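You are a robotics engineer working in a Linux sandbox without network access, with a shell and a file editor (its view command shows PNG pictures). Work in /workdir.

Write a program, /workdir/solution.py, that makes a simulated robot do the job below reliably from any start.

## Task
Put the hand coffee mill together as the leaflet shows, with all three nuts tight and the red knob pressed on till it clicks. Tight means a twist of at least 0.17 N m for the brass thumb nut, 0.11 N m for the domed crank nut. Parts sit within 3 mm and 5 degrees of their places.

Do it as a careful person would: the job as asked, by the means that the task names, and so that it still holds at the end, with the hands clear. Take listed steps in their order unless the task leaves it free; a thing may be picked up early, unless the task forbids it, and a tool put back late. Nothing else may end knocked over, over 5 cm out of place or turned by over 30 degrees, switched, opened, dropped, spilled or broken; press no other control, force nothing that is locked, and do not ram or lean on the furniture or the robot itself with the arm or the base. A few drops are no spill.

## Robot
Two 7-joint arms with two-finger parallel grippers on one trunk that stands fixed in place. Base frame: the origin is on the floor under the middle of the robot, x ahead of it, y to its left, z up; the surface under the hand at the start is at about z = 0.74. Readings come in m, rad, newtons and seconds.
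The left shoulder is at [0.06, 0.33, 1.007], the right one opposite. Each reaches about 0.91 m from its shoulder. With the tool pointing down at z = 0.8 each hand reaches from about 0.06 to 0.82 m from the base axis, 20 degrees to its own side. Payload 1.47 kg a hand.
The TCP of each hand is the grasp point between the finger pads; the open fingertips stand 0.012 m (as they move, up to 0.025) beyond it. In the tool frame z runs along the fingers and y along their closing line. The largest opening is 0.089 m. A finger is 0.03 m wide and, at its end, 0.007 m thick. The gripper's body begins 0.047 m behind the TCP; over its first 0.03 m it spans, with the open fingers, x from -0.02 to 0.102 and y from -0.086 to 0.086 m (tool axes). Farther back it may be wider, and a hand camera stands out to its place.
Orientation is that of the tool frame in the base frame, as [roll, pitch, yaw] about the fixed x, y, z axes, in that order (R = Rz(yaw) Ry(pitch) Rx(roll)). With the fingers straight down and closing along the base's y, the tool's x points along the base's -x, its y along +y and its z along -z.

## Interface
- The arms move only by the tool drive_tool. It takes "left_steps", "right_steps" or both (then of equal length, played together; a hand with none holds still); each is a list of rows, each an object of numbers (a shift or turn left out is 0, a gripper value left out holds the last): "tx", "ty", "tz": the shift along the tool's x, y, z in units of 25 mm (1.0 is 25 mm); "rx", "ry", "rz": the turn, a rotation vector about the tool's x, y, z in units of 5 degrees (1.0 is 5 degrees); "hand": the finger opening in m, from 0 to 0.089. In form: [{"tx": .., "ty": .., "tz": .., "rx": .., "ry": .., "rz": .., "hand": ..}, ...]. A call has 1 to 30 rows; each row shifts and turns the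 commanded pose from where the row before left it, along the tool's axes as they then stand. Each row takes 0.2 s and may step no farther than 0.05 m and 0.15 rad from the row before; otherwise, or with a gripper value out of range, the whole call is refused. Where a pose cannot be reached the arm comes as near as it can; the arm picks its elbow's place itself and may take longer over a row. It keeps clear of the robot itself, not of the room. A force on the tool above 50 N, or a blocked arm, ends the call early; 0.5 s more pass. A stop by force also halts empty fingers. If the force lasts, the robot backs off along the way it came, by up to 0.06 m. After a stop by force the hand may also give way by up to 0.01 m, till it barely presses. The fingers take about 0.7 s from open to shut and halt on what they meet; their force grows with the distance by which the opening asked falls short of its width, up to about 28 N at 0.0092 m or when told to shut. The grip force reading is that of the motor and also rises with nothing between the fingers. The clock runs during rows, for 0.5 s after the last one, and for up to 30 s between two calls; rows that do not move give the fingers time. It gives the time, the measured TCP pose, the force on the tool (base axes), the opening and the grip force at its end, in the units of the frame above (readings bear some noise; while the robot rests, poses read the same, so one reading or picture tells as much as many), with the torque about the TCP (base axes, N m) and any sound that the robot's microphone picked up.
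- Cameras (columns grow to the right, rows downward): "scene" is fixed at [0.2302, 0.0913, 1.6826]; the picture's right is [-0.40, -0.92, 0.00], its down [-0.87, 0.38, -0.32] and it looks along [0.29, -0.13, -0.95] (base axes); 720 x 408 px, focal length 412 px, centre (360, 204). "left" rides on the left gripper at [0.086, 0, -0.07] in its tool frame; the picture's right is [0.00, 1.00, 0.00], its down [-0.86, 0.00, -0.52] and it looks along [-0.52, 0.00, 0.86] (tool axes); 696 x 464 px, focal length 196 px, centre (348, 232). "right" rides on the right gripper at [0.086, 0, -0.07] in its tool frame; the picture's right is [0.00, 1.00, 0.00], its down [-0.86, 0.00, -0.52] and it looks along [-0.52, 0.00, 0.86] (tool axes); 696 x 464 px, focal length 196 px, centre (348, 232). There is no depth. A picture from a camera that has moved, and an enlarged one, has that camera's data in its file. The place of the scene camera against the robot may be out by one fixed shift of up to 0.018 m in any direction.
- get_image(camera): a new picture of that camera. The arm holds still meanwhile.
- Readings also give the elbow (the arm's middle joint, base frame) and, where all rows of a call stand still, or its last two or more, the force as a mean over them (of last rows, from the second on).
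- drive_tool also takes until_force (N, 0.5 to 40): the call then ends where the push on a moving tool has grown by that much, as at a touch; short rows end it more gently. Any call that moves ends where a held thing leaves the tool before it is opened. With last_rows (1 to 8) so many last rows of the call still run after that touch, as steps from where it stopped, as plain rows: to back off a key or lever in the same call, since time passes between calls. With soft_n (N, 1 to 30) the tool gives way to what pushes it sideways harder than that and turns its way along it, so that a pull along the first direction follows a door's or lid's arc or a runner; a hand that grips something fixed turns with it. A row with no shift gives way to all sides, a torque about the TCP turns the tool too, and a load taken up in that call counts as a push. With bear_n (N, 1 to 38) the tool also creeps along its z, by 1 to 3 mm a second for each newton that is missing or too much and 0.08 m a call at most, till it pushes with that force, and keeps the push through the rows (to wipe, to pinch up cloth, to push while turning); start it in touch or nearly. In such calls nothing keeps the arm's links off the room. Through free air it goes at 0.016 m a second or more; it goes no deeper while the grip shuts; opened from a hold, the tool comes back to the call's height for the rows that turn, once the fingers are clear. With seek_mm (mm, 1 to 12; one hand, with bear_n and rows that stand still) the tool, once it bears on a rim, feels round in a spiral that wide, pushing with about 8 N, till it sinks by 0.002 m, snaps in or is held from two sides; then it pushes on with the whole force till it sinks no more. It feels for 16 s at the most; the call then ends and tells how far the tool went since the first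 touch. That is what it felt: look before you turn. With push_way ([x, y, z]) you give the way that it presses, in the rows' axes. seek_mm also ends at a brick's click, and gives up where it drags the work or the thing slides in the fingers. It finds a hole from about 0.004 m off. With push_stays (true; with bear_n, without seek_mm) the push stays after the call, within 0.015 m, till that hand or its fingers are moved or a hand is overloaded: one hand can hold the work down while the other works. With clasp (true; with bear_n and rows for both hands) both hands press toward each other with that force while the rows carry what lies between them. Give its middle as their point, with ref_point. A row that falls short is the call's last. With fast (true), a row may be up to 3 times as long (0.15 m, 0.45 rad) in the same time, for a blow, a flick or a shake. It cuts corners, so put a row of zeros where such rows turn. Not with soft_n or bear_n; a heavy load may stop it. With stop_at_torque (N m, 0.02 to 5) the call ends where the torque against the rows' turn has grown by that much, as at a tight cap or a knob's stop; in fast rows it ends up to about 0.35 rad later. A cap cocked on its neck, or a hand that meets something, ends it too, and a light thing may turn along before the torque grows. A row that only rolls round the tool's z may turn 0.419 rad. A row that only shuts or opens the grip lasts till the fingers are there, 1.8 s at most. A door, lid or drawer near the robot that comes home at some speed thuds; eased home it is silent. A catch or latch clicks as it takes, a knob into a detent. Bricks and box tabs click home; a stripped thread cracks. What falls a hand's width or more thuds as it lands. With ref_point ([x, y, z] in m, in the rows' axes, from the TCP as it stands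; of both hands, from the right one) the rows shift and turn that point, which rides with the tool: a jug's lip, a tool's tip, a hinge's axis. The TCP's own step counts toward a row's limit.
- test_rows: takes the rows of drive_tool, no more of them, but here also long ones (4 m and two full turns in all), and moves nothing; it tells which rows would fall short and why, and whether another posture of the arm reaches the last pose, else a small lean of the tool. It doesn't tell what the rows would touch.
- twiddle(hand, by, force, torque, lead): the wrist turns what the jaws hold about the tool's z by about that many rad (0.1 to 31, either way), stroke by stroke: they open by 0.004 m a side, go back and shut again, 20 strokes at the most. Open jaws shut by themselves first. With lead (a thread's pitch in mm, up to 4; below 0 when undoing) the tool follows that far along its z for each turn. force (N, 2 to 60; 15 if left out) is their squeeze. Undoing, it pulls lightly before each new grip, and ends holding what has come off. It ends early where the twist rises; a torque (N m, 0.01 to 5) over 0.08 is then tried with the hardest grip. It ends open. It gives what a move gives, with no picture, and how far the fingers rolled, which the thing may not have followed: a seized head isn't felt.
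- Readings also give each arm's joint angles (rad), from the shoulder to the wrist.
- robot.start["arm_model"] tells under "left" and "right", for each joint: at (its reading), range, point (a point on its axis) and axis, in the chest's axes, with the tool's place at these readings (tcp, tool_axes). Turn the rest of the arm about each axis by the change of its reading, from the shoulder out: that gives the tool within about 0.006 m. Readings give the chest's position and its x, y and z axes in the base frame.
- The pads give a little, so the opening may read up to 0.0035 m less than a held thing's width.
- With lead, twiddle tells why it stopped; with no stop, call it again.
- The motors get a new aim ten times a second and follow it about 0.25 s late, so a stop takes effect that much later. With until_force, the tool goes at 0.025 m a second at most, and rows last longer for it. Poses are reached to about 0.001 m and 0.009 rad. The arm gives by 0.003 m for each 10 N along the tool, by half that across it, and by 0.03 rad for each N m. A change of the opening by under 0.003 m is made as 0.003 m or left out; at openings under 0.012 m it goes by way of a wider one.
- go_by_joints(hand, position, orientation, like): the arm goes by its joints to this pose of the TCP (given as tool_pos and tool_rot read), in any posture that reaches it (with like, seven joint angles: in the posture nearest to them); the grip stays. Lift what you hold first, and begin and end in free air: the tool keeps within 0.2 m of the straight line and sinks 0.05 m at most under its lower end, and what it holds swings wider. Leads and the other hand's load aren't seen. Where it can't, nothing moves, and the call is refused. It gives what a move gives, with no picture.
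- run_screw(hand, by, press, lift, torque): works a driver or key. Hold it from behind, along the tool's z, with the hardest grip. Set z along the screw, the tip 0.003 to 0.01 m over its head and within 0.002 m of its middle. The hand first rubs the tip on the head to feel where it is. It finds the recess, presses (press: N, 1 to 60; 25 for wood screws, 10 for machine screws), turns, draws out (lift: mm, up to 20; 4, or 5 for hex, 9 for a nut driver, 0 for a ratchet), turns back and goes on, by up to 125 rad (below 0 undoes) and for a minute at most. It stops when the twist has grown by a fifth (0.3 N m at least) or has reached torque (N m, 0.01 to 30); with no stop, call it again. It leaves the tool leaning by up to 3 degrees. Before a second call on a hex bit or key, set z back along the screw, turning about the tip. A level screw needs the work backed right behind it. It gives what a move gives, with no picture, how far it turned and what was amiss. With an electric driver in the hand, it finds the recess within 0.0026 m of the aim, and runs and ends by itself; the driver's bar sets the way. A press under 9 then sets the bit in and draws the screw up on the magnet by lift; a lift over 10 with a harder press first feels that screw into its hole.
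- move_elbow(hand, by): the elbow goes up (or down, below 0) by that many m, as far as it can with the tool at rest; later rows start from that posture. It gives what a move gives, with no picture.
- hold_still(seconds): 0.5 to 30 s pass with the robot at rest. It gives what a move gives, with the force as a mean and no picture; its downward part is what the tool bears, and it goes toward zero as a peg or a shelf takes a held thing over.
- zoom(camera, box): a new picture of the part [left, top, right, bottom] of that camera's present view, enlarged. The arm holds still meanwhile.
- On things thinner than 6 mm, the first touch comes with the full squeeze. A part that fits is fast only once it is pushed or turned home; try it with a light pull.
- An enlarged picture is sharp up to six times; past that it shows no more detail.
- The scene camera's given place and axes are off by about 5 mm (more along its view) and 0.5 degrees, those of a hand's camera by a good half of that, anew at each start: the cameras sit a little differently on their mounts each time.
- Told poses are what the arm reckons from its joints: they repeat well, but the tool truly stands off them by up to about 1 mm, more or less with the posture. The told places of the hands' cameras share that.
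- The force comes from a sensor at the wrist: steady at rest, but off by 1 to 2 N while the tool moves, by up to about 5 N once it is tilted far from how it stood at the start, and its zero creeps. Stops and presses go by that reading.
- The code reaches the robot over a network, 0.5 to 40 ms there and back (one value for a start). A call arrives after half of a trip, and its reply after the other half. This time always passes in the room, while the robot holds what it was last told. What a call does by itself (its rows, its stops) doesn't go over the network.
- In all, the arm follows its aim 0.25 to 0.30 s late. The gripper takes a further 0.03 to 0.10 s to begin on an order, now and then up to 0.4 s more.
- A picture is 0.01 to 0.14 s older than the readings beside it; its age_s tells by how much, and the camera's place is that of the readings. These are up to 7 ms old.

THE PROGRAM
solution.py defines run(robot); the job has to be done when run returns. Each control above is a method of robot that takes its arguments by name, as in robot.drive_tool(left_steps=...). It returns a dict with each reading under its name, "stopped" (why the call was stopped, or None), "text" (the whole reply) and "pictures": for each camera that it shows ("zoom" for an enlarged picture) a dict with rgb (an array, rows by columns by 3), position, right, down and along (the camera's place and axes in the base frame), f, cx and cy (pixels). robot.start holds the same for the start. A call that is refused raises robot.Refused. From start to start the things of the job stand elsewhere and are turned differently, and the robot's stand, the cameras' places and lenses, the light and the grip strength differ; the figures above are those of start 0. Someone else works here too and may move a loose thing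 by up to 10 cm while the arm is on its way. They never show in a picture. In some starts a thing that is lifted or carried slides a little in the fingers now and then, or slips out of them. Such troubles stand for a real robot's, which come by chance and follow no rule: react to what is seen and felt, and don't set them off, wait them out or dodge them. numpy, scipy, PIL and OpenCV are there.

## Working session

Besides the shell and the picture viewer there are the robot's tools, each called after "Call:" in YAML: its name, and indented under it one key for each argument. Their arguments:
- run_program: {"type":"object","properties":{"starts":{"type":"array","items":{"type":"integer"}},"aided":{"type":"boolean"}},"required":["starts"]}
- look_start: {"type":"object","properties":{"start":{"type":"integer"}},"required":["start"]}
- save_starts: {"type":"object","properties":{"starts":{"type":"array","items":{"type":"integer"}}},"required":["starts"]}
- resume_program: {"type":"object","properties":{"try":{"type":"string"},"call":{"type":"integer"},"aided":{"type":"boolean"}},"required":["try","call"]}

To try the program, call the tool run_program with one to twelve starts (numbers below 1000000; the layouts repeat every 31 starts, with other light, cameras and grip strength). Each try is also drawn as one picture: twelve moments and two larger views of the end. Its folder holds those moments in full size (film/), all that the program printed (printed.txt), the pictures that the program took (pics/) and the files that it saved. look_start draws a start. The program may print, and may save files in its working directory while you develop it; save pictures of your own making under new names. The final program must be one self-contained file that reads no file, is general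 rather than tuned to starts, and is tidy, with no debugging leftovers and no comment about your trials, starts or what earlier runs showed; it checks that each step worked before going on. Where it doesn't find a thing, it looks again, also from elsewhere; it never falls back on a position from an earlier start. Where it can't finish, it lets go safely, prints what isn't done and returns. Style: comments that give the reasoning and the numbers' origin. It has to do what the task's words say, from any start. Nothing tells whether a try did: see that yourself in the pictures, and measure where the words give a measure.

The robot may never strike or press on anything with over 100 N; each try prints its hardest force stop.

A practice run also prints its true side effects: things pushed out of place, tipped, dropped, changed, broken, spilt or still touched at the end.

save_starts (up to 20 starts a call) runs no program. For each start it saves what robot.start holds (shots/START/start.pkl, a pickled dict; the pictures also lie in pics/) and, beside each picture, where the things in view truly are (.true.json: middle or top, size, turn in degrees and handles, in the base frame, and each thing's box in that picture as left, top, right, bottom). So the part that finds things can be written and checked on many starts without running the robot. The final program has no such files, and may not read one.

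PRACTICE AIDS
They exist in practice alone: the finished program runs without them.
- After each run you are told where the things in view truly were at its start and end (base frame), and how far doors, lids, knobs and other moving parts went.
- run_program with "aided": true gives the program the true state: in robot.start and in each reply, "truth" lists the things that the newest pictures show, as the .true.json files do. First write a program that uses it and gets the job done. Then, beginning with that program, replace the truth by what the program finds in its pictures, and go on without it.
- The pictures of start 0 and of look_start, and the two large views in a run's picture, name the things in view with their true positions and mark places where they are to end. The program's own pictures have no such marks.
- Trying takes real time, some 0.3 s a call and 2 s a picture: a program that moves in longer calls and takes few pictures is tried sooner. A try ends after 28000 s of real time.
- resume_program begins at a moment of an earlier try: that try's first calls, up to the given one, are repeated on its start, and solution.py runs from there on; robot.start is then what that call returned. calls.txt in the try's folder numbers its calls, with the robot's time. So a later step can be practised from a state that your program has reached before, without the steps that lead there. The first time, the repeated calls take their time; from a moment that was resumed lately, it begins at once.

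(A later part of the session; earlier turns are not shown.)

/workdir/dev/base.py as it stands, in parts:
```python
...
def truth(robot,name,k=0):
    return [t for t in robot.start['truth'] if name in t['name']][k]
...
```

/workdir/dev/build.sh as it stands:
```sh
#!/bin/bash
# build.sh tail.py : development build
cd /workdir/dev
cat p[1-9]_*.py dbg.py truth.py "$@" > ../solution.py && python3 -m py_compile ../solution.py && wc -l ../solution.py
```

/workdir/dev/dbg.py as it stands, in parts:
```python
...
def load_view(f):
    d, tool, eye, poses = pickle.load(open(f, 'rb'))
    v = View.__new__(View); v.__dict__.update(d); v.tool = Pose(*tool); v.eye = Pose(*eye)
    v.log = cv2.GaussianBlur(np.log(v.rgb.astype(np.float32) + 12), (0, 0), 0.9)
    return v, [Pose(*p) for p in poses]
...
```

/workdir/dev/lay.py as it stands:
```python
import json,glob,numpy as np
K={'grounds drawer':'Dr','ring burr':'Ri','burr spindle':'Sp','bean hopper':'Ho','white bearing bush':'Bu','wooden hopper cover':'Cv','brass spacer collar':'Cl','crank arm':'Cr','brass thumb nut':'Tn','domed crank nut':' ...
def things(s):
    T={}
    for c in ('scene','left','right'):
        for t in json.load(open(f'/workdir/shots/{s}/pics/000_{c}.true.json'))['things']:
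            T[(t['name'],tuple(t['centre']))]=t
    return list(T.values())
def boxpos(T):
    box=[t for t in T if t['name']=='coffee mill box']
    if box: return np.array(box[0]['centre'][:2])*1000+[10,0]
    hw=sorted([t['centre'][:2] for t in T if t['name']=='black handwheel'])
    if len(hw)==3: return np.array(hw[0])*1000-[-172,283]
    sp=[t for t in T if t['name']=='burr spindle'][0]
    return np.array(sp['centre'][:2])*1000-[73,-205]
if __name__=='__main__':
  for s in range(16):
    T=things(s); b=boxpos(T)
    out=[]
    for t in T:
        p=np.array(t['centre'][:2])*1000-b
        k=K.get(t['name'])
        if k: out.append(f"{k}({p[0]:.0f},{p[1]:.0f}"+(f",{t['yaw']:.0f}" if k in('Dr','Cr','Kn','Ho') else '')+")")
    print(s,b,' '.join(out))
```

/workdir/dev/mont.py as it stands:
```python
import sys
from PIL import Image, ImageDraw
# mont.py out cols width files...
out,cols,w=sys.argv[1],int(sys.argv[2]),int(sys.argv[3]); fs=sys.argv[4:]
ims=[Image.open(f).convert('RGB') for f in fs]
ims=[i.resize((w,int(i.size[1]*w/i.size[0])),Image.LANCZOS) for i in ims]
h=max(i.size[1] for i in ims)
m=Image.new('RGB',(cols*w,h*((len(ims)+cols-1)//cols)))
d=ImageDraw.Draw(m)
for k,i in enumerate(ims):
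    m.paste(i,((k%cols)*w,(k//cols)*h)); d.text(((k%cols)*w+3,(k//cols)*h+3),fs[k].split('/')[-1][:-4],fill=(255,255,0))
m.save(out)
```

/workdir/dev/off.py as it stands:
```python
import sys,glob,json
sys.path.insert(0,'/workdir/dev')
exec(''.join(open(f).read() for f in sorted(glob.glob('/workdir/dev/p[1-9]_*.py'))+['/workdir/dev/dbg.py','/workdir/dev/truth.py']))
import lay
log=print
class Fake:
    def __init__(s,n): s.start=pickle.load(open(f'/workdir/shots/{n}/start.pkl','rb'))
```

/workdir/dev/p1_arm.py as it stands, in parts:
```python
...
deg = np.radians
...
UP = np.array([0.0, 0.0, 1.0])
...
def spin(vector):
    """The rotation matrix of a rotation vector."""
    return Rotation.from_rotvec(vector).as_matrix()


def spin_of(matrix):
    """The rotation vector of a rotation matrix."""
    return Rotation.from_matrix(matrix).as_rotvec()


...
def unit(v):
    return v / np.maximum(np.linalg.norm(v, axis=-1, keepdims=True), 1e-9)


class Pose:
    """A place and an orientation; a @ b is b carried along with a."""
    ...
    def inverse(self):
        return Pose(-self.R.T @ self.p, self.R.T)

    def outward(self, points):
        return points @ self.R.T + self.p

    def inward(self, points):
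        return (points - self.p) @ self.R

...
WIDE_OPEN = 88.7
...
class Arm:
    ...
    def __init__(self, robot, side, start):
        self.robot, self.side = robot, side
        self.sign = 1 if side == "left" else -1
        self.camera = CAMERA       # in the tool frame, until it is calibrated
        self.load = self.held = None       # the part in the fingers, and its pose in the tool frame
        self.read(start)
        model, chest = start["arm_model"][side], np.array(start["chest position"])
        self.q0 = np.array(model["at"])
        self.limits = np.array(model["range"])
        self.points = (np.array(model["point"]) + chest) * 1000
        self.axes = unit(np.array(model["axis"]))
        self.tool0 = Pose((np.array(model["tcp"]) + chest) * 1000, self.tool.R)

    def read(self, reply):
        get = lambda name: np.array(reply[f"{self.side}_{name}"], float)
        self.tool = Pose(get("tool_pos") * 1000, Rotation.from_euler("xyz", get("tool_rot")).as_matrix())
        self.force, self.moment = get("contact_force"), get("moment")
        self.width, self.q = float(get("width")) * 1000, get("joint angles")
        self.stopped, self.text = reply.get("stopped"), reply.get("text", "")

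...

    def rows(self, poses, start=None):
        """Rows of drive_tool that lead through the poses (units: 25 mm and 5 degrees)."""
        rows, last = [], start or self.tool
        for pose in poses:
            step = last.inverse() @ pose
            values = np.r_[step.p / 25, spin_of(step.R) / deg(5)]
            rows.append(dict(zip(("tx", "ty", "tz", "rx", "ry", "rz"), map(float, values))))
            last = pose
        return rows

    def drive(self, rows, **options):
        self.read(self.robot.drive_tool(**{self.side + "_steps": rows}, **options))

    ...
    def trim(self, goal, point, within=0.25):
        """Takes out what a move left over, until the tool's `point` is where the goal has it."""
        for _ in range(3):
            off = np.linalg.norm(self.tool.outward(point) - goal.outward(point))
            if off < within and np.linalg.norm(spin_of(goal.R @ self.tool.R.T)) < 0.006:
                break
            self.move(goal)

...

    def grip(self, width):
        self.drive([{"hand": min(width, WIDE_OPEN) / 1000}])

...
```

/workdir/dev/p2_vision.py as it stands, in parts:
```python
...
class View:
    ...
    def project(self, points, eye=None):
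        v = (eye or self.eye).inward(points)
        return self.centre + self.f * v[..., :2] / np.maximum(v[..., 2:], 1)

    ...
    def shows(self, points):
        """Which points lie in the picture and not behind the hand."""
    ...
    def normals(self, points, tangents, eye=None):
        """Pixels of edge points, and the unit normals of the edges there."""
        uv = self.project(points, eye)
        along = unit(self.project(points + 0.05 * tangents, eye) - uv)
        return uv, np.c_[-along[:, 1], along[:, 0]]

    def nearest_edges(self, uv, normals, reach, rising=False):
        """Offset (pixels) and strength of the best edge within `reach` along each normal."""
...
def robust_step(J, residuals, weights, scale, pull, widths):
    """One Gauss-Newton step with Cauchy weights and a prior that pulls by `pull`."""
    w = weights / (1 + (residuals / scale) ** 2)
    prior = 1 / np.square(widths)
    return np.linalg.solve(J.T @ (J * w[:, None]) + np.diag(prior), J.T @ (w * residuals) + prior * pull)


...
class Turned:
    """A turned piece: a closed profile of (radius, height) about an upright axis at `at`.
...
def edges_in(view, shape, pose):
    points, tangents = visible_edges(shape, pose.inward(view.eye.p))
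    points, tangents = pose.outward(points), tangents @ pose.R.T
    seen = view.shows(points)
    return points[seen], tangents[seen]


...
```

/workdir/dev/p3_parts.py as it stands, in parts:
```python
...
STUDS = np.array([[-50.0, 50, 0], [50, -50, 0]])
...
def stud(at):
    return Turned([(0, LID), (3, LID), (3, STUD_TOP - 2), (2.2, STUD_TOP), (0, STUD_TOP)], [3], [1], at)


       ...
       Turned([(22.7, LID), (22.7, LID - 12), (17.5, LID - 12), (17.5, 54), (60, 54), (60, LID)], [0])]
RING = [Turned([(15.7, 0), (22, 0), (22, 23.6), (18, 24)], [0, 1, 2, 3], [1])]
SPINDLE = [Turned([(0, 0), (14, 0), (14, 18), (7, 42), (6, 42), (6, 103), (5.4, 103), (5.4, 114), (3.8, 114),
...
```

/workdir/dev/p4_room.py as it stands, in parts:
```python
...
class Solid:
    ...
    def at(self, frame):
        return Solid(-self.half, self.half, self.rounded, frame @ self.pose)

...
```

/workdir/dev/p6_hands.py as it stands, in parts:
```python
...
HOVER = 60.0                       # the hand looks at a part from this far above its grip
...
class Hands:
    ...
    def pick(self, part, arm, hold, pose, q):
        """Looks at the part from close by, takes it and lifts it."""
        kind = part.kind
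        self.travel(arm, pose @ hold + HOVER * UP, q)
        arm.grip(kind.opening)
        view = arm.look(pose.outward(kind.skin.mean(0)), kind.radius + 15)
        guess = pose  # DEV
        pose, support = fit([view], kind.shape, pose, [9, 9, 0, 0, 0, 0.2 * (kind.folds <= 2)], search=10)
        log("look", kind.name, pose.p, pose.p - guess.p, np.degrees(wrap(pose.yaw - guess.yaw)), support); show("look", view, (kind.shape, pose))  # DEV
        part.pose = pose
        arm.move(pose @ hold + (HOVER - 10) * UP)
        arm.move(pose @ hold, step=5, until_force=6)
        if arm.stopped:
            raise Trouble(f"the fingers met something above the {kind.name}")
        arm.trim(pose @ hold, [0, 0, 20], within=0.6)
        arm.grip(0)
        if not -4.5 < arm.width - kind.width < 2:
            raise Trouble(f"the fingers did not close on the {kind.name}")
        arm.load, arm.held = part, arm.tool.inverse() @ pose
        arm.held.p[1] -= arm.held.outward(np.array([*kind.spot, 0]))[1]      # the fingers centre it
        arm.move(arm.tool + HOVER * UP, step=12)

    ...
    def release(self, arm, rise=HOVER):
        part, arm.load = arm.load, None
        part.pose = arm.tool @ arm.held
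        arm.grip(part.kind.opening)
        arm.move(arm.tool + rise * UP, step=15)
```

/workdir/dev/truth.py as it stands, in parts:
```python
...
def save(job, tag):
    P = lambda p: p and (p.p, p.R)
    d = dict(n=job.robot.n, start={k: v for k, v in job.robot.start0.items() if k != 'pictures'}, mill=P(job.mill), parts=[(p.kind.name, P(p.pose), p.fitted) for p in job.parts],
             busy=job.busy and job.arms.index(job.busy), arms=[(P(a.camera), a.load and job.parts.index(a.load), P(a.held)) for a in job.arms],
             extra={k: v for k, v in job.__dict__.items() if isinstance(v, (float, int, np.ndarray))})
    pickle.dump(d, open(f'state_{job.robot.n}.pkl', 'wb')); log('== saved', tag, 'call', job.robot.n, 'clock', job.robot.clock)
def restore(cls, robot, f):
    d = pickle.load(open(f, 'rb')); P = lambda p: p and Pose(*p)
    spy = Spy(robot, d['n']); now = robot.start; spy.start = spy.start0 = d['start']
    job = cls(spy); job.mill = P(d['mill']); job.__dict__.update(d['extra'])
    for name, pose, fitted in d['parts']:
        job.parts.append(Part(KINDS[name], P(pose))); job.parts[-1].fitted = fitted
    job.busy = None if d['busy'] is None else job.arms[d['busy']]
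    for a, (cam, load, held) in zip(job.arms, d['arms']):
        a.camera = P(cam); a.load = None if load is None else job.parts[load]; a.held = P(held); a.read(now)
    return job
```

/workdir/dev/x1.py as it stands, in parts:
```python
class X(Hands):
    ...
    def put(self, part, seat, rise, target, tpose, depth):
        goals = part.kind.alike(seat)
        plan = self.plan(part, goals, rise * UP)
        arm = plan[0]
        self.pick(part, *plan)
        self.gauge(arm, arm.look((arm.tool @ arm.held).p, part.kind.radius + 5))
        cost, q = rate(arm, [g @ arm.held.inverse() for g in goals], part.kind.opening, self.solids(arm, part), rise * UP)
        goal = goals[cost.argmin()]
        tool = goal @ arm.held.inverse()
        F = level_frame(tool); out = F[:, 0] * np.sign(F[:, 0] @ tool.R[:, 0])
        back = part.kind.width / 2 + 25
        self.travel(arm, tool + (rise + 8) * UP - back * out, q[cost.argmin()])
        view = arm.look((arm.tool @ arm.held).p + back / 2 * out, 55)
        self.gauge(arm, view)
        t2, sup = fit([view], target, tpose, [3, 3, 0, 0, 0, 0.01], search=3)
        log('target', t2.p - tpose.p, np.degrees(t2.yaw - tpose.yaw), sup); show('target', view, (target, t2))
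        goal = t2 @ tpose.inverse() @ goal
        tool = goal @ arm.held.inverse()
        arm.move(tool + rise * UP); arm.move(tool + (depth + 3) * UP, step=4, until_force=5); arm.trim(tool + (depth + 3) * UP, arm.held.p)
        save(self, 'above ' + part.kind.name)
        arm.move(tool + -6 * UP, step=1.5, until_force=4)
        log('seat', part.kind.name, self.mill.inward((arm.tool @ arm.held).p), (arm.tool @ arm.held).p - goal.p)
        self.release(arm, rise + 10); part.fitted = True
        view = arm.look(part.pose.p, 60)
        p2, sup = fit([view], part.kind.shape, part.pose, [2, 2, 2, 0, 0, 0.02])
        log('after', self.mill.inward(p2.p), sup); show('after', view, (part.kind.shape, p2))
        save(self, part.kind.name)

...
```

Call:
run_program:
  starts: [0]
  aided: true

```text
start 0: the program ran to its end; ended at 65 s after 47 calls; force stops 0; side effects: none; picture: runs/010_start0/film.png
truly, at the start (base frame, m): grounds drawer middle [0.565, 0.121, 0.759], turned -101.0 degrees; ring burr middle [0.43, -0.003, 0.752], turned 39.0 degrees; burr spindle middle [0.743, -0.24, 0.816], turned -90.0 degrees; bean hopper middle [0.632, -0.179, 0.765], turned -48.0 degrees; white bearing bush middle [0.414, -0.152, 0.751], turned -171.0 degrees; wooden hopper cover middle [0.706, 0.134, 0.745], turned -4.0 degrees; brass spacer collar middle [0.464, 0.169, 0.745], turned 39.0 degrees; crank arm middle [0.343, 0.128, 0.753], turned -159.0 degrees; brass thumb nut middle [0.544, 0.039, 0.749], turned -114.0 degrees; brass thumb nut middle [0.491, -0.143, 0.749], turned -144.0 degrees; domed crank nut middle [0.493, 0.041, 0.751], turned -115.0 degrees; red crank knob middle [0.659, -0.299, 0.754], turned 169.0 degrees;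 black handwheel middle [0.498, 0.248, 0.746], turned -90.0 degrees; black handwheel middle [0.574, 0.248, 0.746], turned -90.0 degrees; black handwheel middle [0.65, 0.248, 0.746], turned -90.0 degrees; coffee mill box middle [0.66, -0.035, 0.791], turned -90.0 degrees
truly, at the end (base frame, m): grounds drawer middle [0.565, 0.121, 0.759], turned -101.0 degrees; ring burr middle [0.43, -0.003, 0.752], turned 39.0 degrees; burr spindle middle [0.743, -0.24, 0.816], turned -90.0 degrees; bean hopper middle [0.632, -0.179, 0.765], turned -48.0 degrees; white bearing bush middle [0.414, -0.152, 0.751], turned -171.0 degrees; wooden hopper cover middle [0.706, 0.134, 0.745], turned -4.0 degrees; brass spacer collar middle [0.464, 0.169, 0.745], turned 39.0 degrees; crank arm middle [0.343, 0.128, 0.753], turned -159.0 degrees; brass thumb nut middle [0.544, 0.039, 0.749], turned -114.0 degrees; brass thumb nut middle [0.491, -0.143, 0.749], turned -144.0 degrees; domed crank nut middle [0.493, 0.041, 0.751], turned -115.0 degrees; red crank knob middle [0.659, -0.299, 0.754], turned 169.0 degrees; coffee mill box middle [0.66, -0.035, 0.791], turned -90.0 degrees; black handwheel middle [0.498, 0.248, 0.746], turned -90.0 degrees; black handwheel middle [0.574, 0.248, 0.746], turned -90.0 degrees; black handwheel middle [0.65, 0.248, 0.746], turned -90.0 degrees
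04.  185.]
swing.5    [-0.3  0.1  0.3] [ 3.  1. -2.] [ 452.  567.  -21. 1751. -106.  302.  185.]
[0,0,-2]2,0 [0.  0.  0.3] [ 3.  1. -2.] [ 452.  571.  -23. 1752. -106.  298.  185.]
[0,0,-2]2,0 [0.1 0.  0. ] [ 3.  1. -2.] [ 454.  576.  -23. 1752. -106.  293.  185.]
[0,0,60]3,0 [-0.4  0.3 -0.9] [ 2.  3. -1.] [ 443.  482.   -7. 1714.  -96.  426.  169.]
swing      [0.  0.2 0. ] [-0. -3. -2.] [  752.   115.    40.  2459.  1129.   131. -1351.]
hold       [ 0.3  0.2 -0.1] [-1. -3. -4.] [  752.   117.    38.  2457.  1126.   133. -1347.]
[0,0,0]1,0 [ 0.3  0.2 -0.1] [-1. -3. -4.] [  752.   117.    38.  2457.  1126.   133. -1347.]
[0,0,0]10,0 [ 0.3  0.3 -0.1] [-1. -3. -4.] [  752.   117.    38.  2457.  1126.   133. -1347.]
[1,0,0]1,0 [ 0.3 -0.3 -0.2] [-1. -3. -4.] [  750.   117.    38.  2456.  1124.   134. -1347.]
[0,0,0]1,0 [ 0.2 -0.3 -0.2] [-1. -3. -4.] [  750.   117.    38.  2456.  1124.   134. -1347.]
[-1,0,0]1,0 [ 0.   0.2 -0.1] [-1. -3. -4.] [  750.   117.    40.  2457.  1126.   133. -1347.]
[0,1,0]1,0 [-0.3  0.6 -0.3] [-1. -3. -4.] [  754.   117.    40.  2457.  1124.   131. -1342.]
[0,-1,0]1,4 [ 0.   0.3 -0.3] [-1. -3. -4.] [  750.   117.    40.  2457.  1126.   133. -1346.]
[0,0,-0.5]1,0 [0.  0.3 0.2] [-1. -3. -4.] [  750.   117.    40.  2457.  1126.   133. -1346.]
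[0,0,-0.5]1,0 [ 0.2  0.2 -0.4] [-1. -3. -4.] [  750.   120.    42.  2456.  1134.   131. -1354.]
[0,0,-20]10,0 [-0.3  0.5  0.1] [-1. -3. -4.] [  721.   183.    87.  2423.  1316.   106. -1531.]
[0,0,0]5,0 [-0.3  0.4  0.3] [-1. -3. -4.] [  721.   182.    86.  2423.  1316.   106. -1531.]
[0,0,-3]3,0 [-0.4  0.1  0.3] [-1. -3. -4.] [  717.   192.    93.  2417.  1342.   103. -1557.]
[0,0,-3]3,0 [-0.2  0.1  0.6] [-1. -3. -4.] [  712.   201.    98.  2410.  1372.    99. -1587.]
[30,0,0]1,0 [ 0.2 -0.1  0.1] [-3. -2. -2.] [  689.   253.    56.  2344.  1257.   141. -1525.]
[0,0,0]5,0 [ 0.1 -0.4  0.5] [-1. -3. -3.] [  689.   251.    58.  2344.  1264.   140. -1529.]
swing      [ 0.1 -0.4  0.5] [-1. -3. -3.] [  689.   251.    58.  2344.  1264.   140. -1529.]
swing.5    [-0.4 -0.4  0.5] [-1. -3. -3.] [  689.   251.    58.  2344.  1264.   140. -1531.]
swing.5    [0.  0.2 0.4] [-1. -3. -3.] [  691.   253.    58.  2342.  1260.   140. -1525.]
[0,0,-2]2,0 [-0.1 -0.1  0.2] [-1. -3. -3.] [  686.   260.    63.  2339.  1278.   136. -1545.]
[0,0,-2]2,0 [-0.1  0.2  0. ] [-1. -3. -3.] [  682.   267.    68.  2335.  1295.   133. -1560.]
[0,0,60]3,0 [-0.7  0.2 -0.6] [-1. -3. -3.] [  754.    94.   -47.  2405.   869.   220. -1150.]
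```

```bash
cd /workdir && head -20 runs/010_start0/printed.txt | cut -c1-50; python3 - <<'E'
s=open('dev/p1_arm.py').read()
a=s.index('    def rows(self'); b=s.index('    def grip(self')
s=s[:a]+'''    def drive(self, poses, hand=None, **options):
        """Leads the tool through the poses, one row each (units: 25 mm and 5 degrees)."""
        rows = []
        for last, pose in zip([self.aim] + poses, poses):
            step = last.inverse() @ pose
            values = np.r_[step.p / 25, spin_of(step.R) / deg(5)]
            rows.append(dict(zip(("tx", "ty", "tz", "rx", "ry", "rz"), map(float, values))))
        if hand is not None:
            rows[0]["hand"] = min(hand, WIDE_OPEN) / 1000
        self.read(self.robot.drive_tool(**{self.side + "_steps": rows}, **options))
        # Rows count from the commanded pose; after a stop, or giving way, that is the measured one.
        self.aim = self.tool if self.stopped or {"bear_n", "soft_n"} & set(options) else poses[-1]

    def move(self, goal, step=35.0, **options):
        """Goes straight to the goal in rows of at most `step`; a stop ends the move."""
        start = self.aim
        shift, turn = goal.p - start.p, spin_of(goal.R @ start.R.T)
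        n = int(max(np.linalg.norm(shift) / step - 1e-6, np.linalg.norm(turn) / 0.13)) + 1
        poses = [Pose(start.p + shift * k, spin(turn * k) @ start.R) for k in np.arange(1, n + 1) / n]
        for i in range(0, n, 30):
            self.drive(poses[i:i + 30], **options)
            if self.stopped:
                break

    def swing(self, goal, q):
        angles = Rotation.from_matrix(goal.R).as_euler("xyz")
        self.read(self.robot.go_by_joints(hand=self.side, position=(goal.p / 1000).tolist(),
                                          orientation=angles.tolist(), like=list(map(float, q))))
        self.aim = self.tool if self.stopped else goal

'''+s[b:]
s=s.replace('''self.drive([{"hand": min(width, WIDE_OPEN) / 1000}])''','''self.drive([self.aim], hand=width)''')
s=s.replace('''        self.read(start)
''','''        self.read(start)
        self.aim = self.tool
''')
s=s.replace('''            values = np.r_[step.p / 25, spin_of(step.R) / deg(5)]
''','''            values = np.r_[step.p / 25, spin_of(step.R) / deg(5)].round(6)
''')
open('dev/p1_arm.py','w').write(s)
s=open('dev/p6_hands.py').read()
s=s.replace("        arm.trim(pose @ hold, [0, 0, 20], within=0.6)\n","")
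s=s.replace("arm.move(arm.tool + HOVER","arm.move(arm.aim + HOVER").replace("arm.move(arm.tool + rise","arm.move(arm.aim + rise")
open('dev/p6_hands.py','w').write(s)
s=open('dev/x1.py').read()
s=s.replace("; arm.trim(tool + (depth + 3) * UP, arm.held.p)","")
open('dev/x1.py','w').write(s)
s=open('dev/truth.py').read()
s=s.replace("P(a.held)) for a","P(a.held), P(a.aim)) for a").replace("(cam, load, held) in","(cam, load, held, aim) in").replace("a.read(now)","a.read(now); a.aim = P(aim)")
open('dev/truth.py','w').write(s)
s=open('dev/p3_parts.py').read()
s=s.replace("RING = [Turned([(15.7, 0), (22, 0), (22, 23.6), (18, 24)], [0, 1, 2, 3], [1])]","RING = [Turned([(15.5, 0), (22, 0), (22, 23.4), (21.4, 24), (17.6, 24)], [0, 3, 4])]")
open('dev/p3_parts.py','w').write(s)
E
dev/build.sh x1.py
```

```text
swing      [0.3 0.5 0.3] [4. 2. 5.] [ 480.  442.  
hold       [0.2 0.4 0.4] [3. 2. 5.] [ 482.  440.  
[0,0,0]1,0 [0.1 0.4 0.3] [3. 2. 5.] [ 482.  440.  
[0,0,0]10,0 [0.2 0.3 0.3] [3. 2. 5.] [ 482.  440. 
[1,0,0]1,0 [0.  0.  0.5] [3. 2. 5.] [ 478.  442.  
[0,0,0]1,0 [-0.1  0.   0.4] [3. 2. 5.] [ 478.  442
[-1,0,0]1,0 [-0.1  0.4  0.1] [3. 2. 5.] [ 482.  44
[0,1,0]1,0 [ 0.  -0.6  0.3] [3. 2. 5.] [ 482.  440
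[0,-1,0]1,4 [0.  0.4 0.2] [3. 2. 5.] [ 482.  440. 
[0,0,-0.5]1,0 [-0.2  0.3 -0.2] [3. 2. 5.] [ 482.  
[0,0,-0.5]1,0 [-0.2  0.3  0.3] [3. 2. 5.] [ 482.  
[0,0,-20]10,0 [-0.6 -0.1  0. ] [3. 2. 5.] [ 483.  
[0,0,0]5,0 [-0.6  0.   0.3] [3. 2. 5.] [ 483.  476
[0,0,-3]3,0 [ 0.   0.1 -0.1] [3. 2. 5.] [ 485.  48
[0,0,-3]3,0 [ 0.   0.2 -0.1] [3. 2. 5.] [ 485.  48
[30,0,0]1,0 [-0.5  0.8  0.3] [ 3.  1. -2.] [ 456. 
[0,0,0]5,0 [ 0.2 -0.6  0.4] [ 1.  0. -3.] [ 450.  
swing      [ 0.1 -0.4  0.5] [ 3.  1. -2.] [ 450.  
swing.5    [-0.2  0.5  0.4] [ 3.  1. -2.] [ 452.  
swing.5    [-0.3  0.1  0.3] [ 3.  1. -2.] [ 452.  
975 ../solution.py
```

Call:
run_program:
  starts: [0]
  aided: true

```text
start 0: the program ran to its end; ended at 113 s after 65 calls; force stops 0; side effects: none; picture: runs/011_start0/film.png
truly, at the start (base frame, m): grounds drawer middle [0.565, 0.121, 0.759], turned -101.0 degrees; ring burr middle [0.43, -0.003, 0.752], turned 39.0 degrees; burr spindle middle [0.743, -0.24, 0.816], turned -90.0 degrees; bean hopper middle [0.632, -0.179, 0.765], turned -48.0 degrees; white bearing bush middle [0.414, -0.152, 0.751], turned -171.0 degrees; wooden hopper cover middle [0.706, 0.134, 0.745], turned -4.0 degrees; brass spacer collar middle [0.464, 0.169, 0.745], turned 39.0 degrees; crank arm middle [0.343, 0.128, 0.753], turned -159.0 degrees; brass thumb nut middle [0.544, 0.039, 0.749], turned -114.0 degrees; brass thumb nut middle [0.491, -0.143, 0.749], turned -144.0 degrees; domed crank nut middle [0.493, 0.041, 0.751], turned -115.0 degrees; red crank knob middle [0.659, -0.299, 0.754], turned 169.0 degrees; black handwheel middle [0.498, 0.248, 0.746], turned -90.0 degrees; black handwheel middle [0.574, 0.248, 0.746], turned -90.0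 degrees; black handwheel middle [0.65, 0.248, 0.746], turned -90.0 degrees; coffee mill box middle [0.66, -0.035, 0.791], turned -90.0 degrees
truly, at the end (base frame, m): grounds drawer middle [0.565, 0.121, 0.759], turned -101.0 degrees; ring burr middle [0.668, -0.035, 0.825], turned -106.0 degrees; burr spindle middle [0.668, -0.035, 0.86], turned -75.0 degrees; bean hopper middle [0.669, -0.035, 0.85], turned -90.0 degrees; white bearing bush middle [0.414, -0.152, 0.751], turned -171.0 degrees; wooden hopper cover middle [0.706, 0.134, 0.745], turned -4.0 degrees; brass spacer collar middle [0.464, 0.169, 0.745], turned 39.0 degrees; crank arm middle [0.343, 0.128, 0.753], turned -159.0 degrees; brass thumb nut middle [0.544, 0.039, 0.749], turned -114.0 degrees; brass thumb nut middle [0.491, -0.143, 0.749], turned -144.0 degrees; domed crank nut middle [0.493, 0.041, 0.751], turned -115.0 degrees; red crank knob middle [0.659, -0.299, 0.754], turned 169.0 degrees; coffee mill box middle [0.66, -0.035, 0.791], turned -90.0 degrees; coffee mill leaflet middle [0.887, -0.02, 0.873], turned -90.0 degrees; spindle rest middle [0.743, -0.24, 0.753], turned -90.0 degrees; blue index cap middle [0.462, 0.428, 0.747], turned -90.0 degrees
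```

```bash
cd /workdir && sed -n '16,$p' runs/011_start0/log.txt | cut -c1-250 | grep -v go_by; python3 dev/mont.py /tmp/m1.png 5 400 $(ls runs/011_start0/ov/*.jpg | tail -n +5 | grep -v -e 007 -e 013 -e 019)
```

```text
look ring burr [430.03  -1.99 740.  ] [ 0.03  1.01 -0.  ] 0.0 0.7307674
   #17 t34.9 l drive 1  p[431.8  -6.4 832.1] F[0.2, 0.0, 0.0] M[0.01, 0.03, 0.02] w53.6
   #18 t37.5 l drive 10 {'until_force': 6} p[432.2  -6.8 782.8] F[0.4, 0.0, -0.1] M[0.0, 0.05, 0.03] w53.6
   #19 t38.9 l drive 1  p[432.3  -6.9 783. ] F[0.4, 0.0, -0.2] M[-0.01, 0.05, 0.03] w43.5
   #20 t40.5 l drive 5  p[431.4  -6.3 842.1] F[0.3, 0.2, -1.7] M[0.01, 0.06, 0.02] w43.5
gauge ring burr [ 0.02 -0.01 -0.98] [ 2.17 -8.99  0.01] 0.8998286
gauge ring burr [ 0.24  0.09 -0.23] [ 0.6  -5.3  -0.01] 0.7910484
target [-1.47 -1.47 -0.  ] 0.0003928916258531649 0.53116024
   #25 t47.7 l drive 2  p[663.5 -33.8 881.4] F[0.2, 0.0, -1.0] M[0.01, 0.01, -0.03] w43.5
   #26 t48.9 l drive 3 {'until_force': 5} p[664.  -33.3 870.9] F[0.4, 0.0, -1.1] M[0.0, 0.03, -0.03] w43.5
== saved above ring burr call 26 clock 48.9
   #27 t51.9 l drive 14 {'until_force': 4} p[663.9 -33.4 856.2] F[0.4, -0.1, 0.2] M[-0.01, -0.02, -0.02] w43.5 stopped in row 12 (left hand): the force on the tool changed by as much as was asked; the commanded pose now lies on the row's line, as far
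seat ring burr [-1.   -1.26 72.08] [0.48 0.21 0.08]
   #28 t53.1 l drive 1  p[663.8 -33.4 856.1] F[0.2, 0.2, -0.1] M[-0.03, 0.0, -0.03] w54.1
   #29 t54.2 l drive 3  p[663.5 -33.8 891.8] F[0.4, -0.1, 0.2] M[0.01, 0.02, -0.03] w54.1
after [-0.64 -1.16 72.78] 0.57128626
== saved ring burr call 30 clock 54.2
plan spindle 3.670531696624387 ('right', np.float64(29.999999999999993), np.float64(15.000000000000012))
   #33 t62.1 r drive 1  p[ 732.1 -242.4  900.6] F[-0.1, 0.0, 0.5] M[0.01, 0.05, -0.01] w21.6
look spindle [ 743.32 -239.86  752.  ] [0.32 0.14 0.  ] 0.0 0.47786257
   #35 t63.2 r drive 1  p[ 732.4 -242.4  890.2] F[-0.2, -0.1, 0.3] M[0.02, 0.0, -0.01] w21.6
   #36 t65.8 r drive 10 {'until_force': 6} p[ 732.8 -242.6  840.7] F[-0.1, 0.1, 0.5] M[-0.02, 0.03, -0.02] w21.6
   #37 t66.8 r drive 1  p[ 732.8 -242.6  840.6] F[0.0, 0.1, 0.4] M[-0.03, 0.04, -0.03] w12.1
   #38 t68.3 r drive 5  p[ 732.3 -243.5  900.1] F[0.2, 0.0, -1.6] M[0.0, 0.09, -0.01] w12.1
gauge spindle [-1.47  0.12  0.28] [-0.28  8.07  0.  ] 0.48091882
gauge spindle [-1.29  0.3  -0.69] [ 2.97 11.17 -0.  ] 0.6839127
target [-0.62  1.43  0.  ] 1.0514848453100296e-11 0.6853465
   #42 t71.3 r drive 1  p[659.  -40.1 937.6] F[0.2, -0.4, -1.5] M[0.02, 0.1, 0.02] w12.1
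   #43 t72.4 r drive 3 {'until_force': 5} p[659.5 -39.8 928.4] F[-0.1, -0.1, -1.8] M[-0.01, 0.02, -0.01] w12.1
== saved above spindle call 43 clock 72.4
   #44 t79.0 r drive 30 {'until_force': 4} p[659.5 -39.6 884.7] F[0.2, -0.3, -0.7] M[-0.03, 0.07, 0.0] w12.1
   #45 t80.2 r drive 4 {'until_force': 4} p[659.6 -39.6 884.7] F[0.3, -0.2, -0.9] M[-0.02, 0.02, -0.01] w12.1 stopped in row 4 (right hand): the force on the tool changed by as much as was asked; the commanded pose now lies on the row's line, as far 
seat spindle [-0.19  1.59 55.46] [0.43 0.16 1.46]
   #46 t81.2 r drive 1  p[659.6 -39.6 884.9] F[0.0, -0.1, 0.5] M[-0.01, 0.05, -0.01] w22.4
   #47 t82.8 r drive 5  p[659.3 -39.  950.4] F[0.3, -0.2, 0.4] M[0.02, 0.08, 0.01] w22.4
after [-0.19  1.99 54.46] 0.5153963
== saved spindle call 48 clock 82.8
plan hopper 4.909297799113202 ('right', np.float64(29.999999999999993), np.float64(117.0))
   #51 t89.9 r drive 1  p[ 635.3 -186.1  854.3] F[0.3, 0.0, 0.5] M[-0.04, 0.04, 0.01] w68.0
look hopper [ 632.82 -177.84  740.  ] [0.82 1.16 0.  ] 0.32125340897533683 0.54374105
   #53 t91.4 r drive 1  p[ 636.6 -184.6  844.5] F[0.3, 0.0, 0.4] M[-0.02, 0.03, -0.01] w68.0
   #54 t94.0 r drive 10 {'until_force': 6} p[ 636.6 -184.2  794.1] F[0.0, 0.0, 0.3] M[-0.03, 0.0, -0.01] w68.0
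   #55 t95.5 r drive 1  p[ 636.5 -184.1  794.1] F[0.1, -0.2, 0.2] M[-0.02, -0.01, -0.02] w59.2
   #56 t97.0 r drive 5  p[ 636.4 -184.9  853.6] F[0.0, 0.1, -1.3] M[-0.06, 0.0, 0.0] w59.2
gauge hopper [0.13 0.03 0.34] [ -0.04 -15.59  -9.26] 0.63905525
gauge hopper [0.35 0.05 0.09] [ 0.39 -7.9  -7.42] 0.72587305
target [-0.47  1.28 -0.  ] 0.059825082365851136 0.5243662
   #60 t100.6 r drive 2  p[667.6 -42.1 985.7] F[-0.4, -0.6, -1.1] M[0.02, -0.04, -0.04] w59.2
   #61 t105.6 r drive 22 {'until_force': 5} p[667.3 -40.8 900.7] F[0.0, -0.1, -1.0] M[-0.05, 0.03, -0.02] w59.2
== saved above hopper call 61 clock 105.6
   #62 t109.7 r drive 19 {'until_force': 4} p[667.7 -40.7 879.4] F[0.2, 0.3, 0.7] M[-0.03, -0.03, -0.01] w59.2 stopped in row 18 (right hand): the force on the tool changed by as much as was asked; the commanded pose now lies on the row's line, as fa
seat hopper [ 0.02  2.08 85.92] [0.49 0.8  1.92]
   #63 t110.6 r drive 1  p[667.9 -41.1 879.3] F[-0.2, -0.1, 0.3] M[-0.02, -0.01, -0.03] w68.0
   #64 t112.8 r drive 8  p[668.5 -41.8 996.9] F[-0.1, -0.2, 0.4] M[-0.02, -0.01, -0.02] w68.0
after [ 0.44  2.49 89.95] 0.6306786
== saved hopper call 65 clock 112.8
```

View /tmp/m1.png

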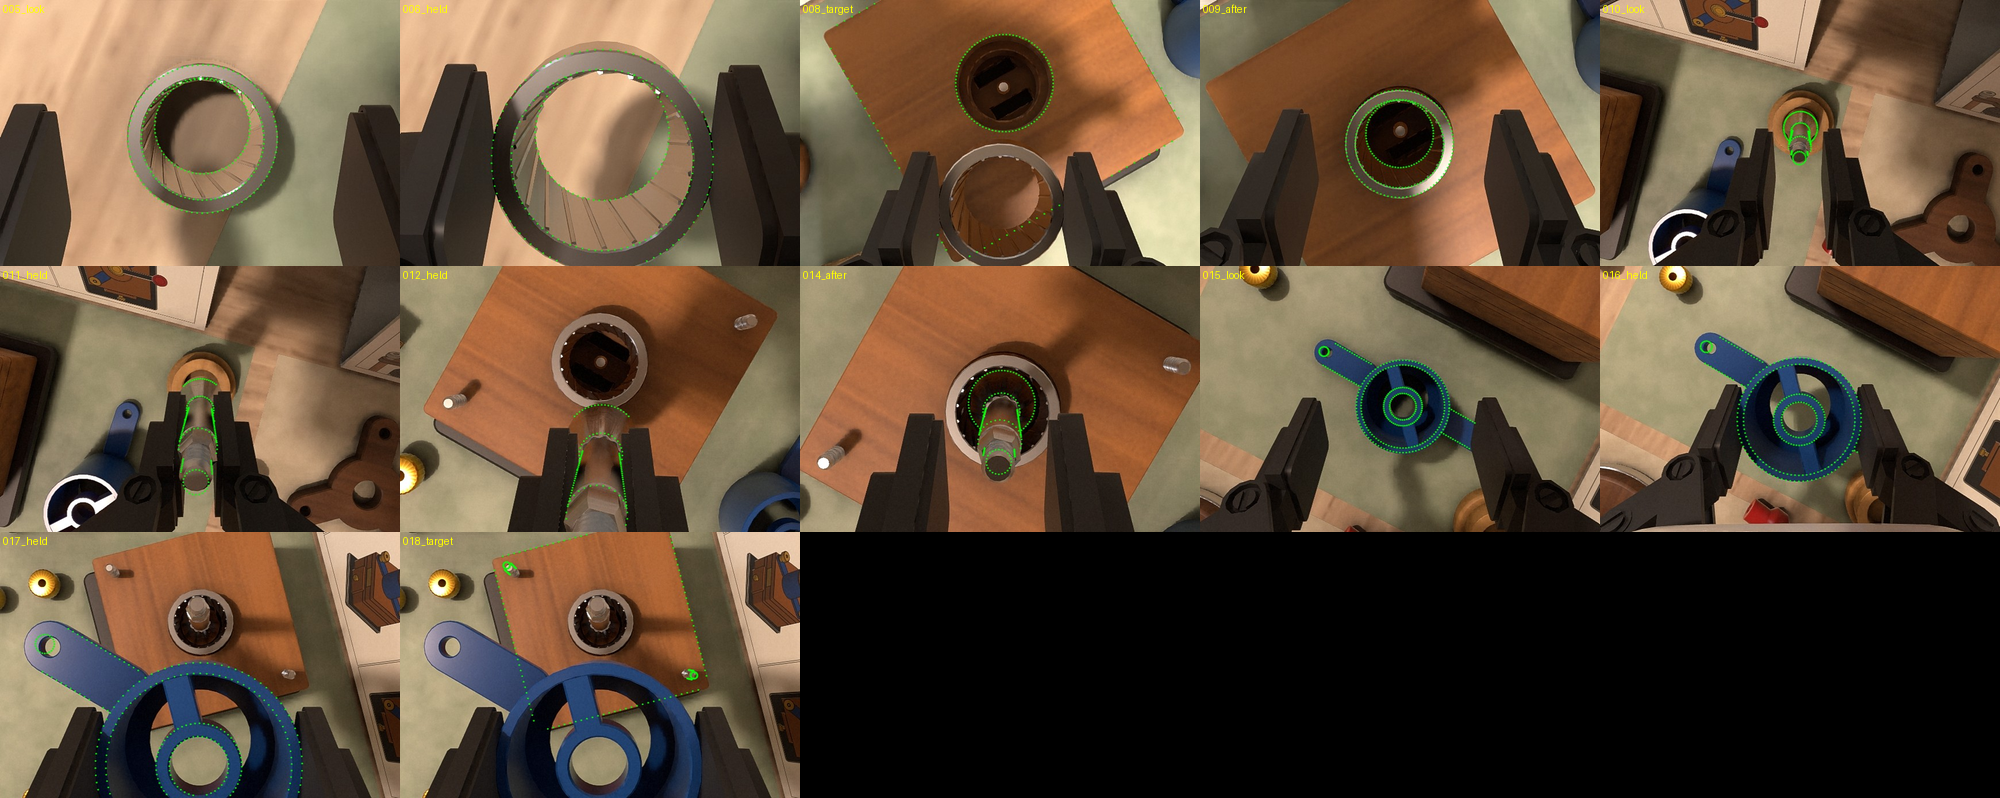

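```bash
cd /workdir && grep -m1 -o 'stopped in row.*' runs/011_start0/log.txt; cat >> dev/off.py <<'E'
def rim(view, pose, r, z, at=(0,0), reach=1.2, quiet=False, arc=None):
    """circle fit in the plane z of the part frame"""
    c=np.array([at[0],at[1],z],float); a=np.linspace(0,2*np.pi,120,endpoint=False)
    for rc in np.geomspace(reach,0.25,8):
        d=np.c_[np.cos(a),np.sin(a),0*a]; P=pose.outward(c+r*d); T=np.c_[-np.sin(a),np.cos(a),0*a]@pose.R.T
        ok=view.shows(P); sc=view.f/view.eye.inward(P)[:,2].mean()
        uv,n=view.normals(P,T); off,st=view.nearest_edges(uv,n,max(rc*sc,1.5))
        J=np.array([((view.project(P+1e-3*m)-uv)*n).sum(1)*1e3/sc for m in (pose.R[:,0],pose.R[:,1],d@pose.R.T)]).T
        x=robust_step(J,off/sc,ok*(st>0.015)*1.0,rc/2.5,np.zeros(3),[5,5,5]); c[:2]+=x[:2]; r+=x[2]
    e=pose.inward(view.eye.p)-c
    if not quiet: print(f'  z{z} r {r:.2f} centre {c[:2]} eye {e} inl {np.mean(ok*(st>0.015)*(abs(off/sc)<.12)):.2f}')
    return c,r,e
def V(run,n): return load_view(glob.glob(f'/workdir/runs/{run}_*/ov/{n:03d}_*.pkl')[0] if isinstance(run,str) else glob.glob(f'/workdir/runs/{run:03d}_*/ov/{n:03d}_*.pkl')[0])
def crop(view,c,half,size=400,items=(),gain=1.4):
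    u=view.project(np.array(c,float)); sc=view.f/view.eye.inward(np.array(c,float))[2]; k=size/(2*half*sc)
    M=np.array([[k,0,size/2-k*u[0]],[0,k,size/2-k*u[1]]]); im=cv2.warpAffine(cv2.convertScaleAbs(view.rgb[...,::-1],alpha=gain),M,(size,size),flags=cv2.INTER_CUBIC)
    for j,(sh,p) in enumerate(items):
        for w in view.project(edges_in(view,sh,p)[0]):
            w=M@[*w,1]; cv2.circle(im,(int(w[0]*16),int(w[1]*16)),16,((0,255,0),(255,0,255))[j%2],-1,cv2.LINE_AA,4)
    return im
def sheet(ims,cols,f='/tmp/m1.png'):
    ims=ims+[ims[0]*0]*(-len(ims)%cols); cv2.imwrite(f,np.vstack([np.hstack(ims[i:i+cols]) for i in range(0,len(ims),cols)]))
E
cat > /tmp/t.py <<'E'
exec(open('/workdir/dev/off.py').read())
mill=Pose([669.4,-33.6,740])
ims=[]
for n in (13,14,18,19):
    v,_=V(11,n)
    for s in STUDS: ims.append(crop(v,mill.outward(s+UP*95),16,320,[([stud(s)],mill)]))
sheet(ims,4)
for n in (15,16,17,19):
    v,(p,)=V(11,n); print(n,p.p)
    rim(v,p,29,50);rim(v,p,26,50);rim(v,p,12,50);rim(v,p,8.3,50)
    for s in (1,-1):
        if v.shows(p.outward(np.array([[s*70.,0,6]])))[0]: rim(v,p,3.7,6,(s*70.7,0),2)
E
python3 /tmp/t.py
```

```text
stopped in row 12 (left hand): the force on the tool changed by as much as was asked; the commanded pose now lies on the row's line, as far along as the tool got
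15 [ 632.82 -177.84  740.  ]
  z50 r 29.40 centre [ 0.2  -0.05] eye [-16.13  27.35 171.01] inl 0.76
  z50 r 25.98 centre [ 0.07 -0.03] eye [-15.99  27.33 171.01] inl 0.72
  z50 r 12.41 centre [-0.27  0.44] eye [-15.66  26.86 171.01] inl 0.38
  z50 r 8.31 centre [0.04 0.05] eye [-15.97  27.25 171.01] inl 0.76
  z6 r 2.36 centre [-70.01   0.06] eye [ 54.08  27.24 215.01] inl 0.21
16 [ 633.13 -178.58  799.84]
  z50 r 28.97 centre [-0.03  0.04] eye [-14.02  26.78 111.05] inl 0.82
  z50 r 25.67 centre [-0.02  0.01] eye [-14.03  26.81 111.05] inl 0.58
  z50 r 11.98 centre [-0.12  0.15] eye [-13.93  26.67 111.05] inl 0.54
  z50 r 8.20 centre [0.03 0.01] eye [-14.08  26.81 111.05] inl 0.96
  z6 r 4.16 centre [-68.49   0.43] eye [ 54.44  26.39 155.05] inl 0.47
17 [656.52 -87.62 940.24]
  z50 r 28.93 centre [-0.07  0.09] eye [-13.69  25.84 111.2 ] inl 0.40
  z50 r 26.17 centre [ 0.23 -0.67] eye [-13.99  26.59 111.2 ] inl 0.36
  z50 r 12.10 centre [ 0.01 -0.07] eye [-13.78  25.99 111.2 ] inl 0.61
  z50 r 8.21 centre [-0.01 -0.01] eye [-13.76  25.93 111.2 ] inl 0.98
  z6 r 4.19 centre [-68.68  -0.11] eye [ 54.91  26.03 155.2 ] inl 0.69
19 [670.44 -32.51 829.95]
  z50 r 28.99 centre [-0.01  0.06] eye [-11.55  25.78 224.65] inl 0.97
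  z50 r 25.75 centre [-0.2  -0.21] eye [-11.36  26.06 224.65] inl 0.61
  z50 r 12.18 centre [-0.08  0.08] eye [-11.48  25.77 224.65] inl 0.72
  z50 r 8.21 centre [-0.   -0.09] eye [-11.56  25.94 224.65] inl 0.58
  z6 r 3.68 centre [70.07 -1.23] eye [-81.63  27.08 268.65] inl 0.28
  z6 r 3.28 centre [-69.67  -1.06] eye [ 58.11  26.9  268.65] inl 0.38
```

View /tmp/m1.png

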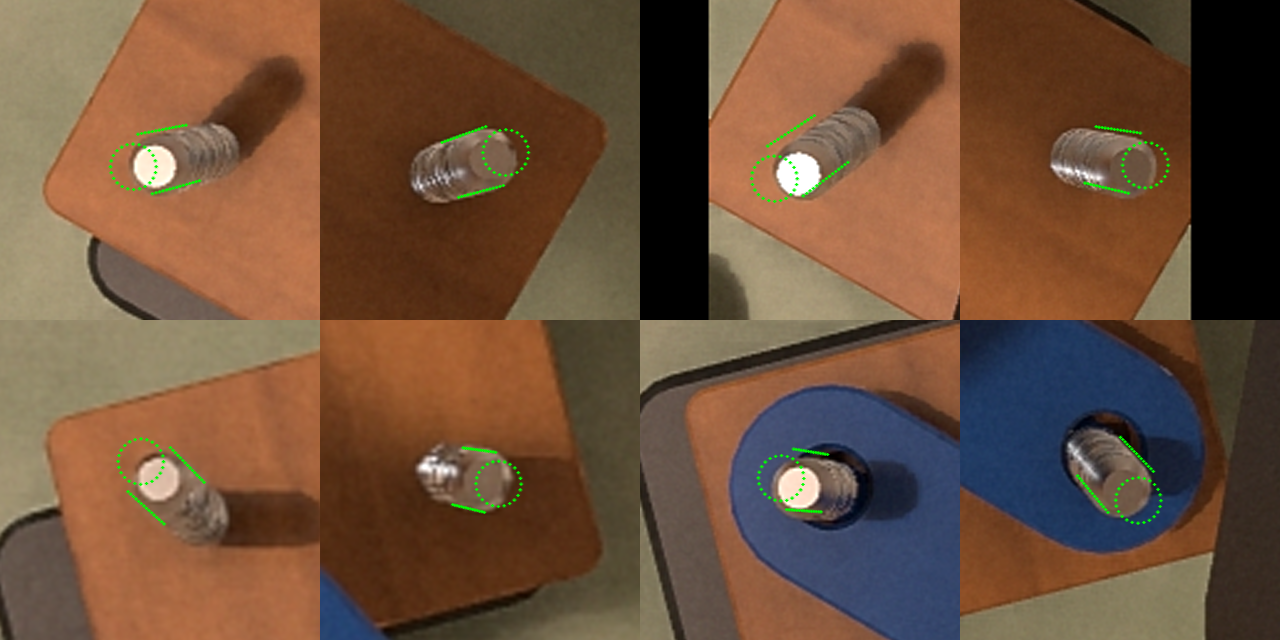

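```bash
cd /workdir && cat >> dev/off.py <<'E'
def tri(views, pose, r, z, at=(0,0), reach=1.0):
    A=[];b=[];R=[]
    for v in views:
        c,rr,e=rim(v,pose,r,z,at,reach,True); d=unit(e); M=np.eye(3)-np.outer(d,d); A.append(M); b.append(M@c); R.append((rr,e[2]))
    x=np.linalg.lstsq(np.vstack(A),np.concatenate(b),rcond=None)[0]
    print('  tri',x,'r',np.array([rr*(1-(x[2]-z)/h) for rr,h in R]),'res',np.array([np.linalg.norm(M@x-y) for M,y in zip(A,b)])); return x
E
cat > /tmp/t.py <<'E'
exec(open('/workdir/dev/off.py').read())
mill=Pose([669.4,-33.6,740])
vs=[V(11,n)[0] for n in (13,14,18,19)]
tri(vs,mill,2.1,103,(-48.5,48.5)); tri(vs,mill,2.1,103,(48.5,-48.5))
tri(vs[:3],mill,21.4,96); tri(vs[:3],mill,17.6,96)
for v in vs[2:]+[vs[1]]: rim(v,mill,2.9,183.5)
v=V(11,8)[0]; m=Pose([668.5,-36.5,740]); rim(v,m,22.7,84); rim(v,m,2.2,62)
E
python3 /tmp/t.py
```

```text
  tri [-49.3   48.73 100.44] r [2.05 2.07 2.02 2.04] res [0.27 0.14 0.15 0.23]
  tri [ 48.43 -48.39 105.4 ] r [2.31 2.43 2.5  2.26] res [0.18 0.18 0.13 0.05]
  tri [ 0.16 -0.19 93.49] r [22.04 21.97 22.04] res [0.05 0.02 0.07]
  tri [-0.04 -0.06 94.18] r [17.71 17.7  17.71] res [0.08 0.09 0.03]
  z183.5 r 3.30 centre [-0.8 -0.1] eye [ -3.08 -24.71 177.72] inl 0.63
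  z183.5 r 3.27 centre [-0.92 -0.32] eye [ 10.32  27.87 181.16] inl 0.44
  z183.5 r 2.96 centre [-0.72 -0.12] eye [ 28.19  14.06 132.78] inl 1.00
  z84 r 22.38 centre [ 0.3  -0.31] eye [-13.13   9.4  164.99] inl 0.39
  z62 r 2.47 centre [0.26 0.24] eye [-13.1    8.85 186.99] inl 1.00
```

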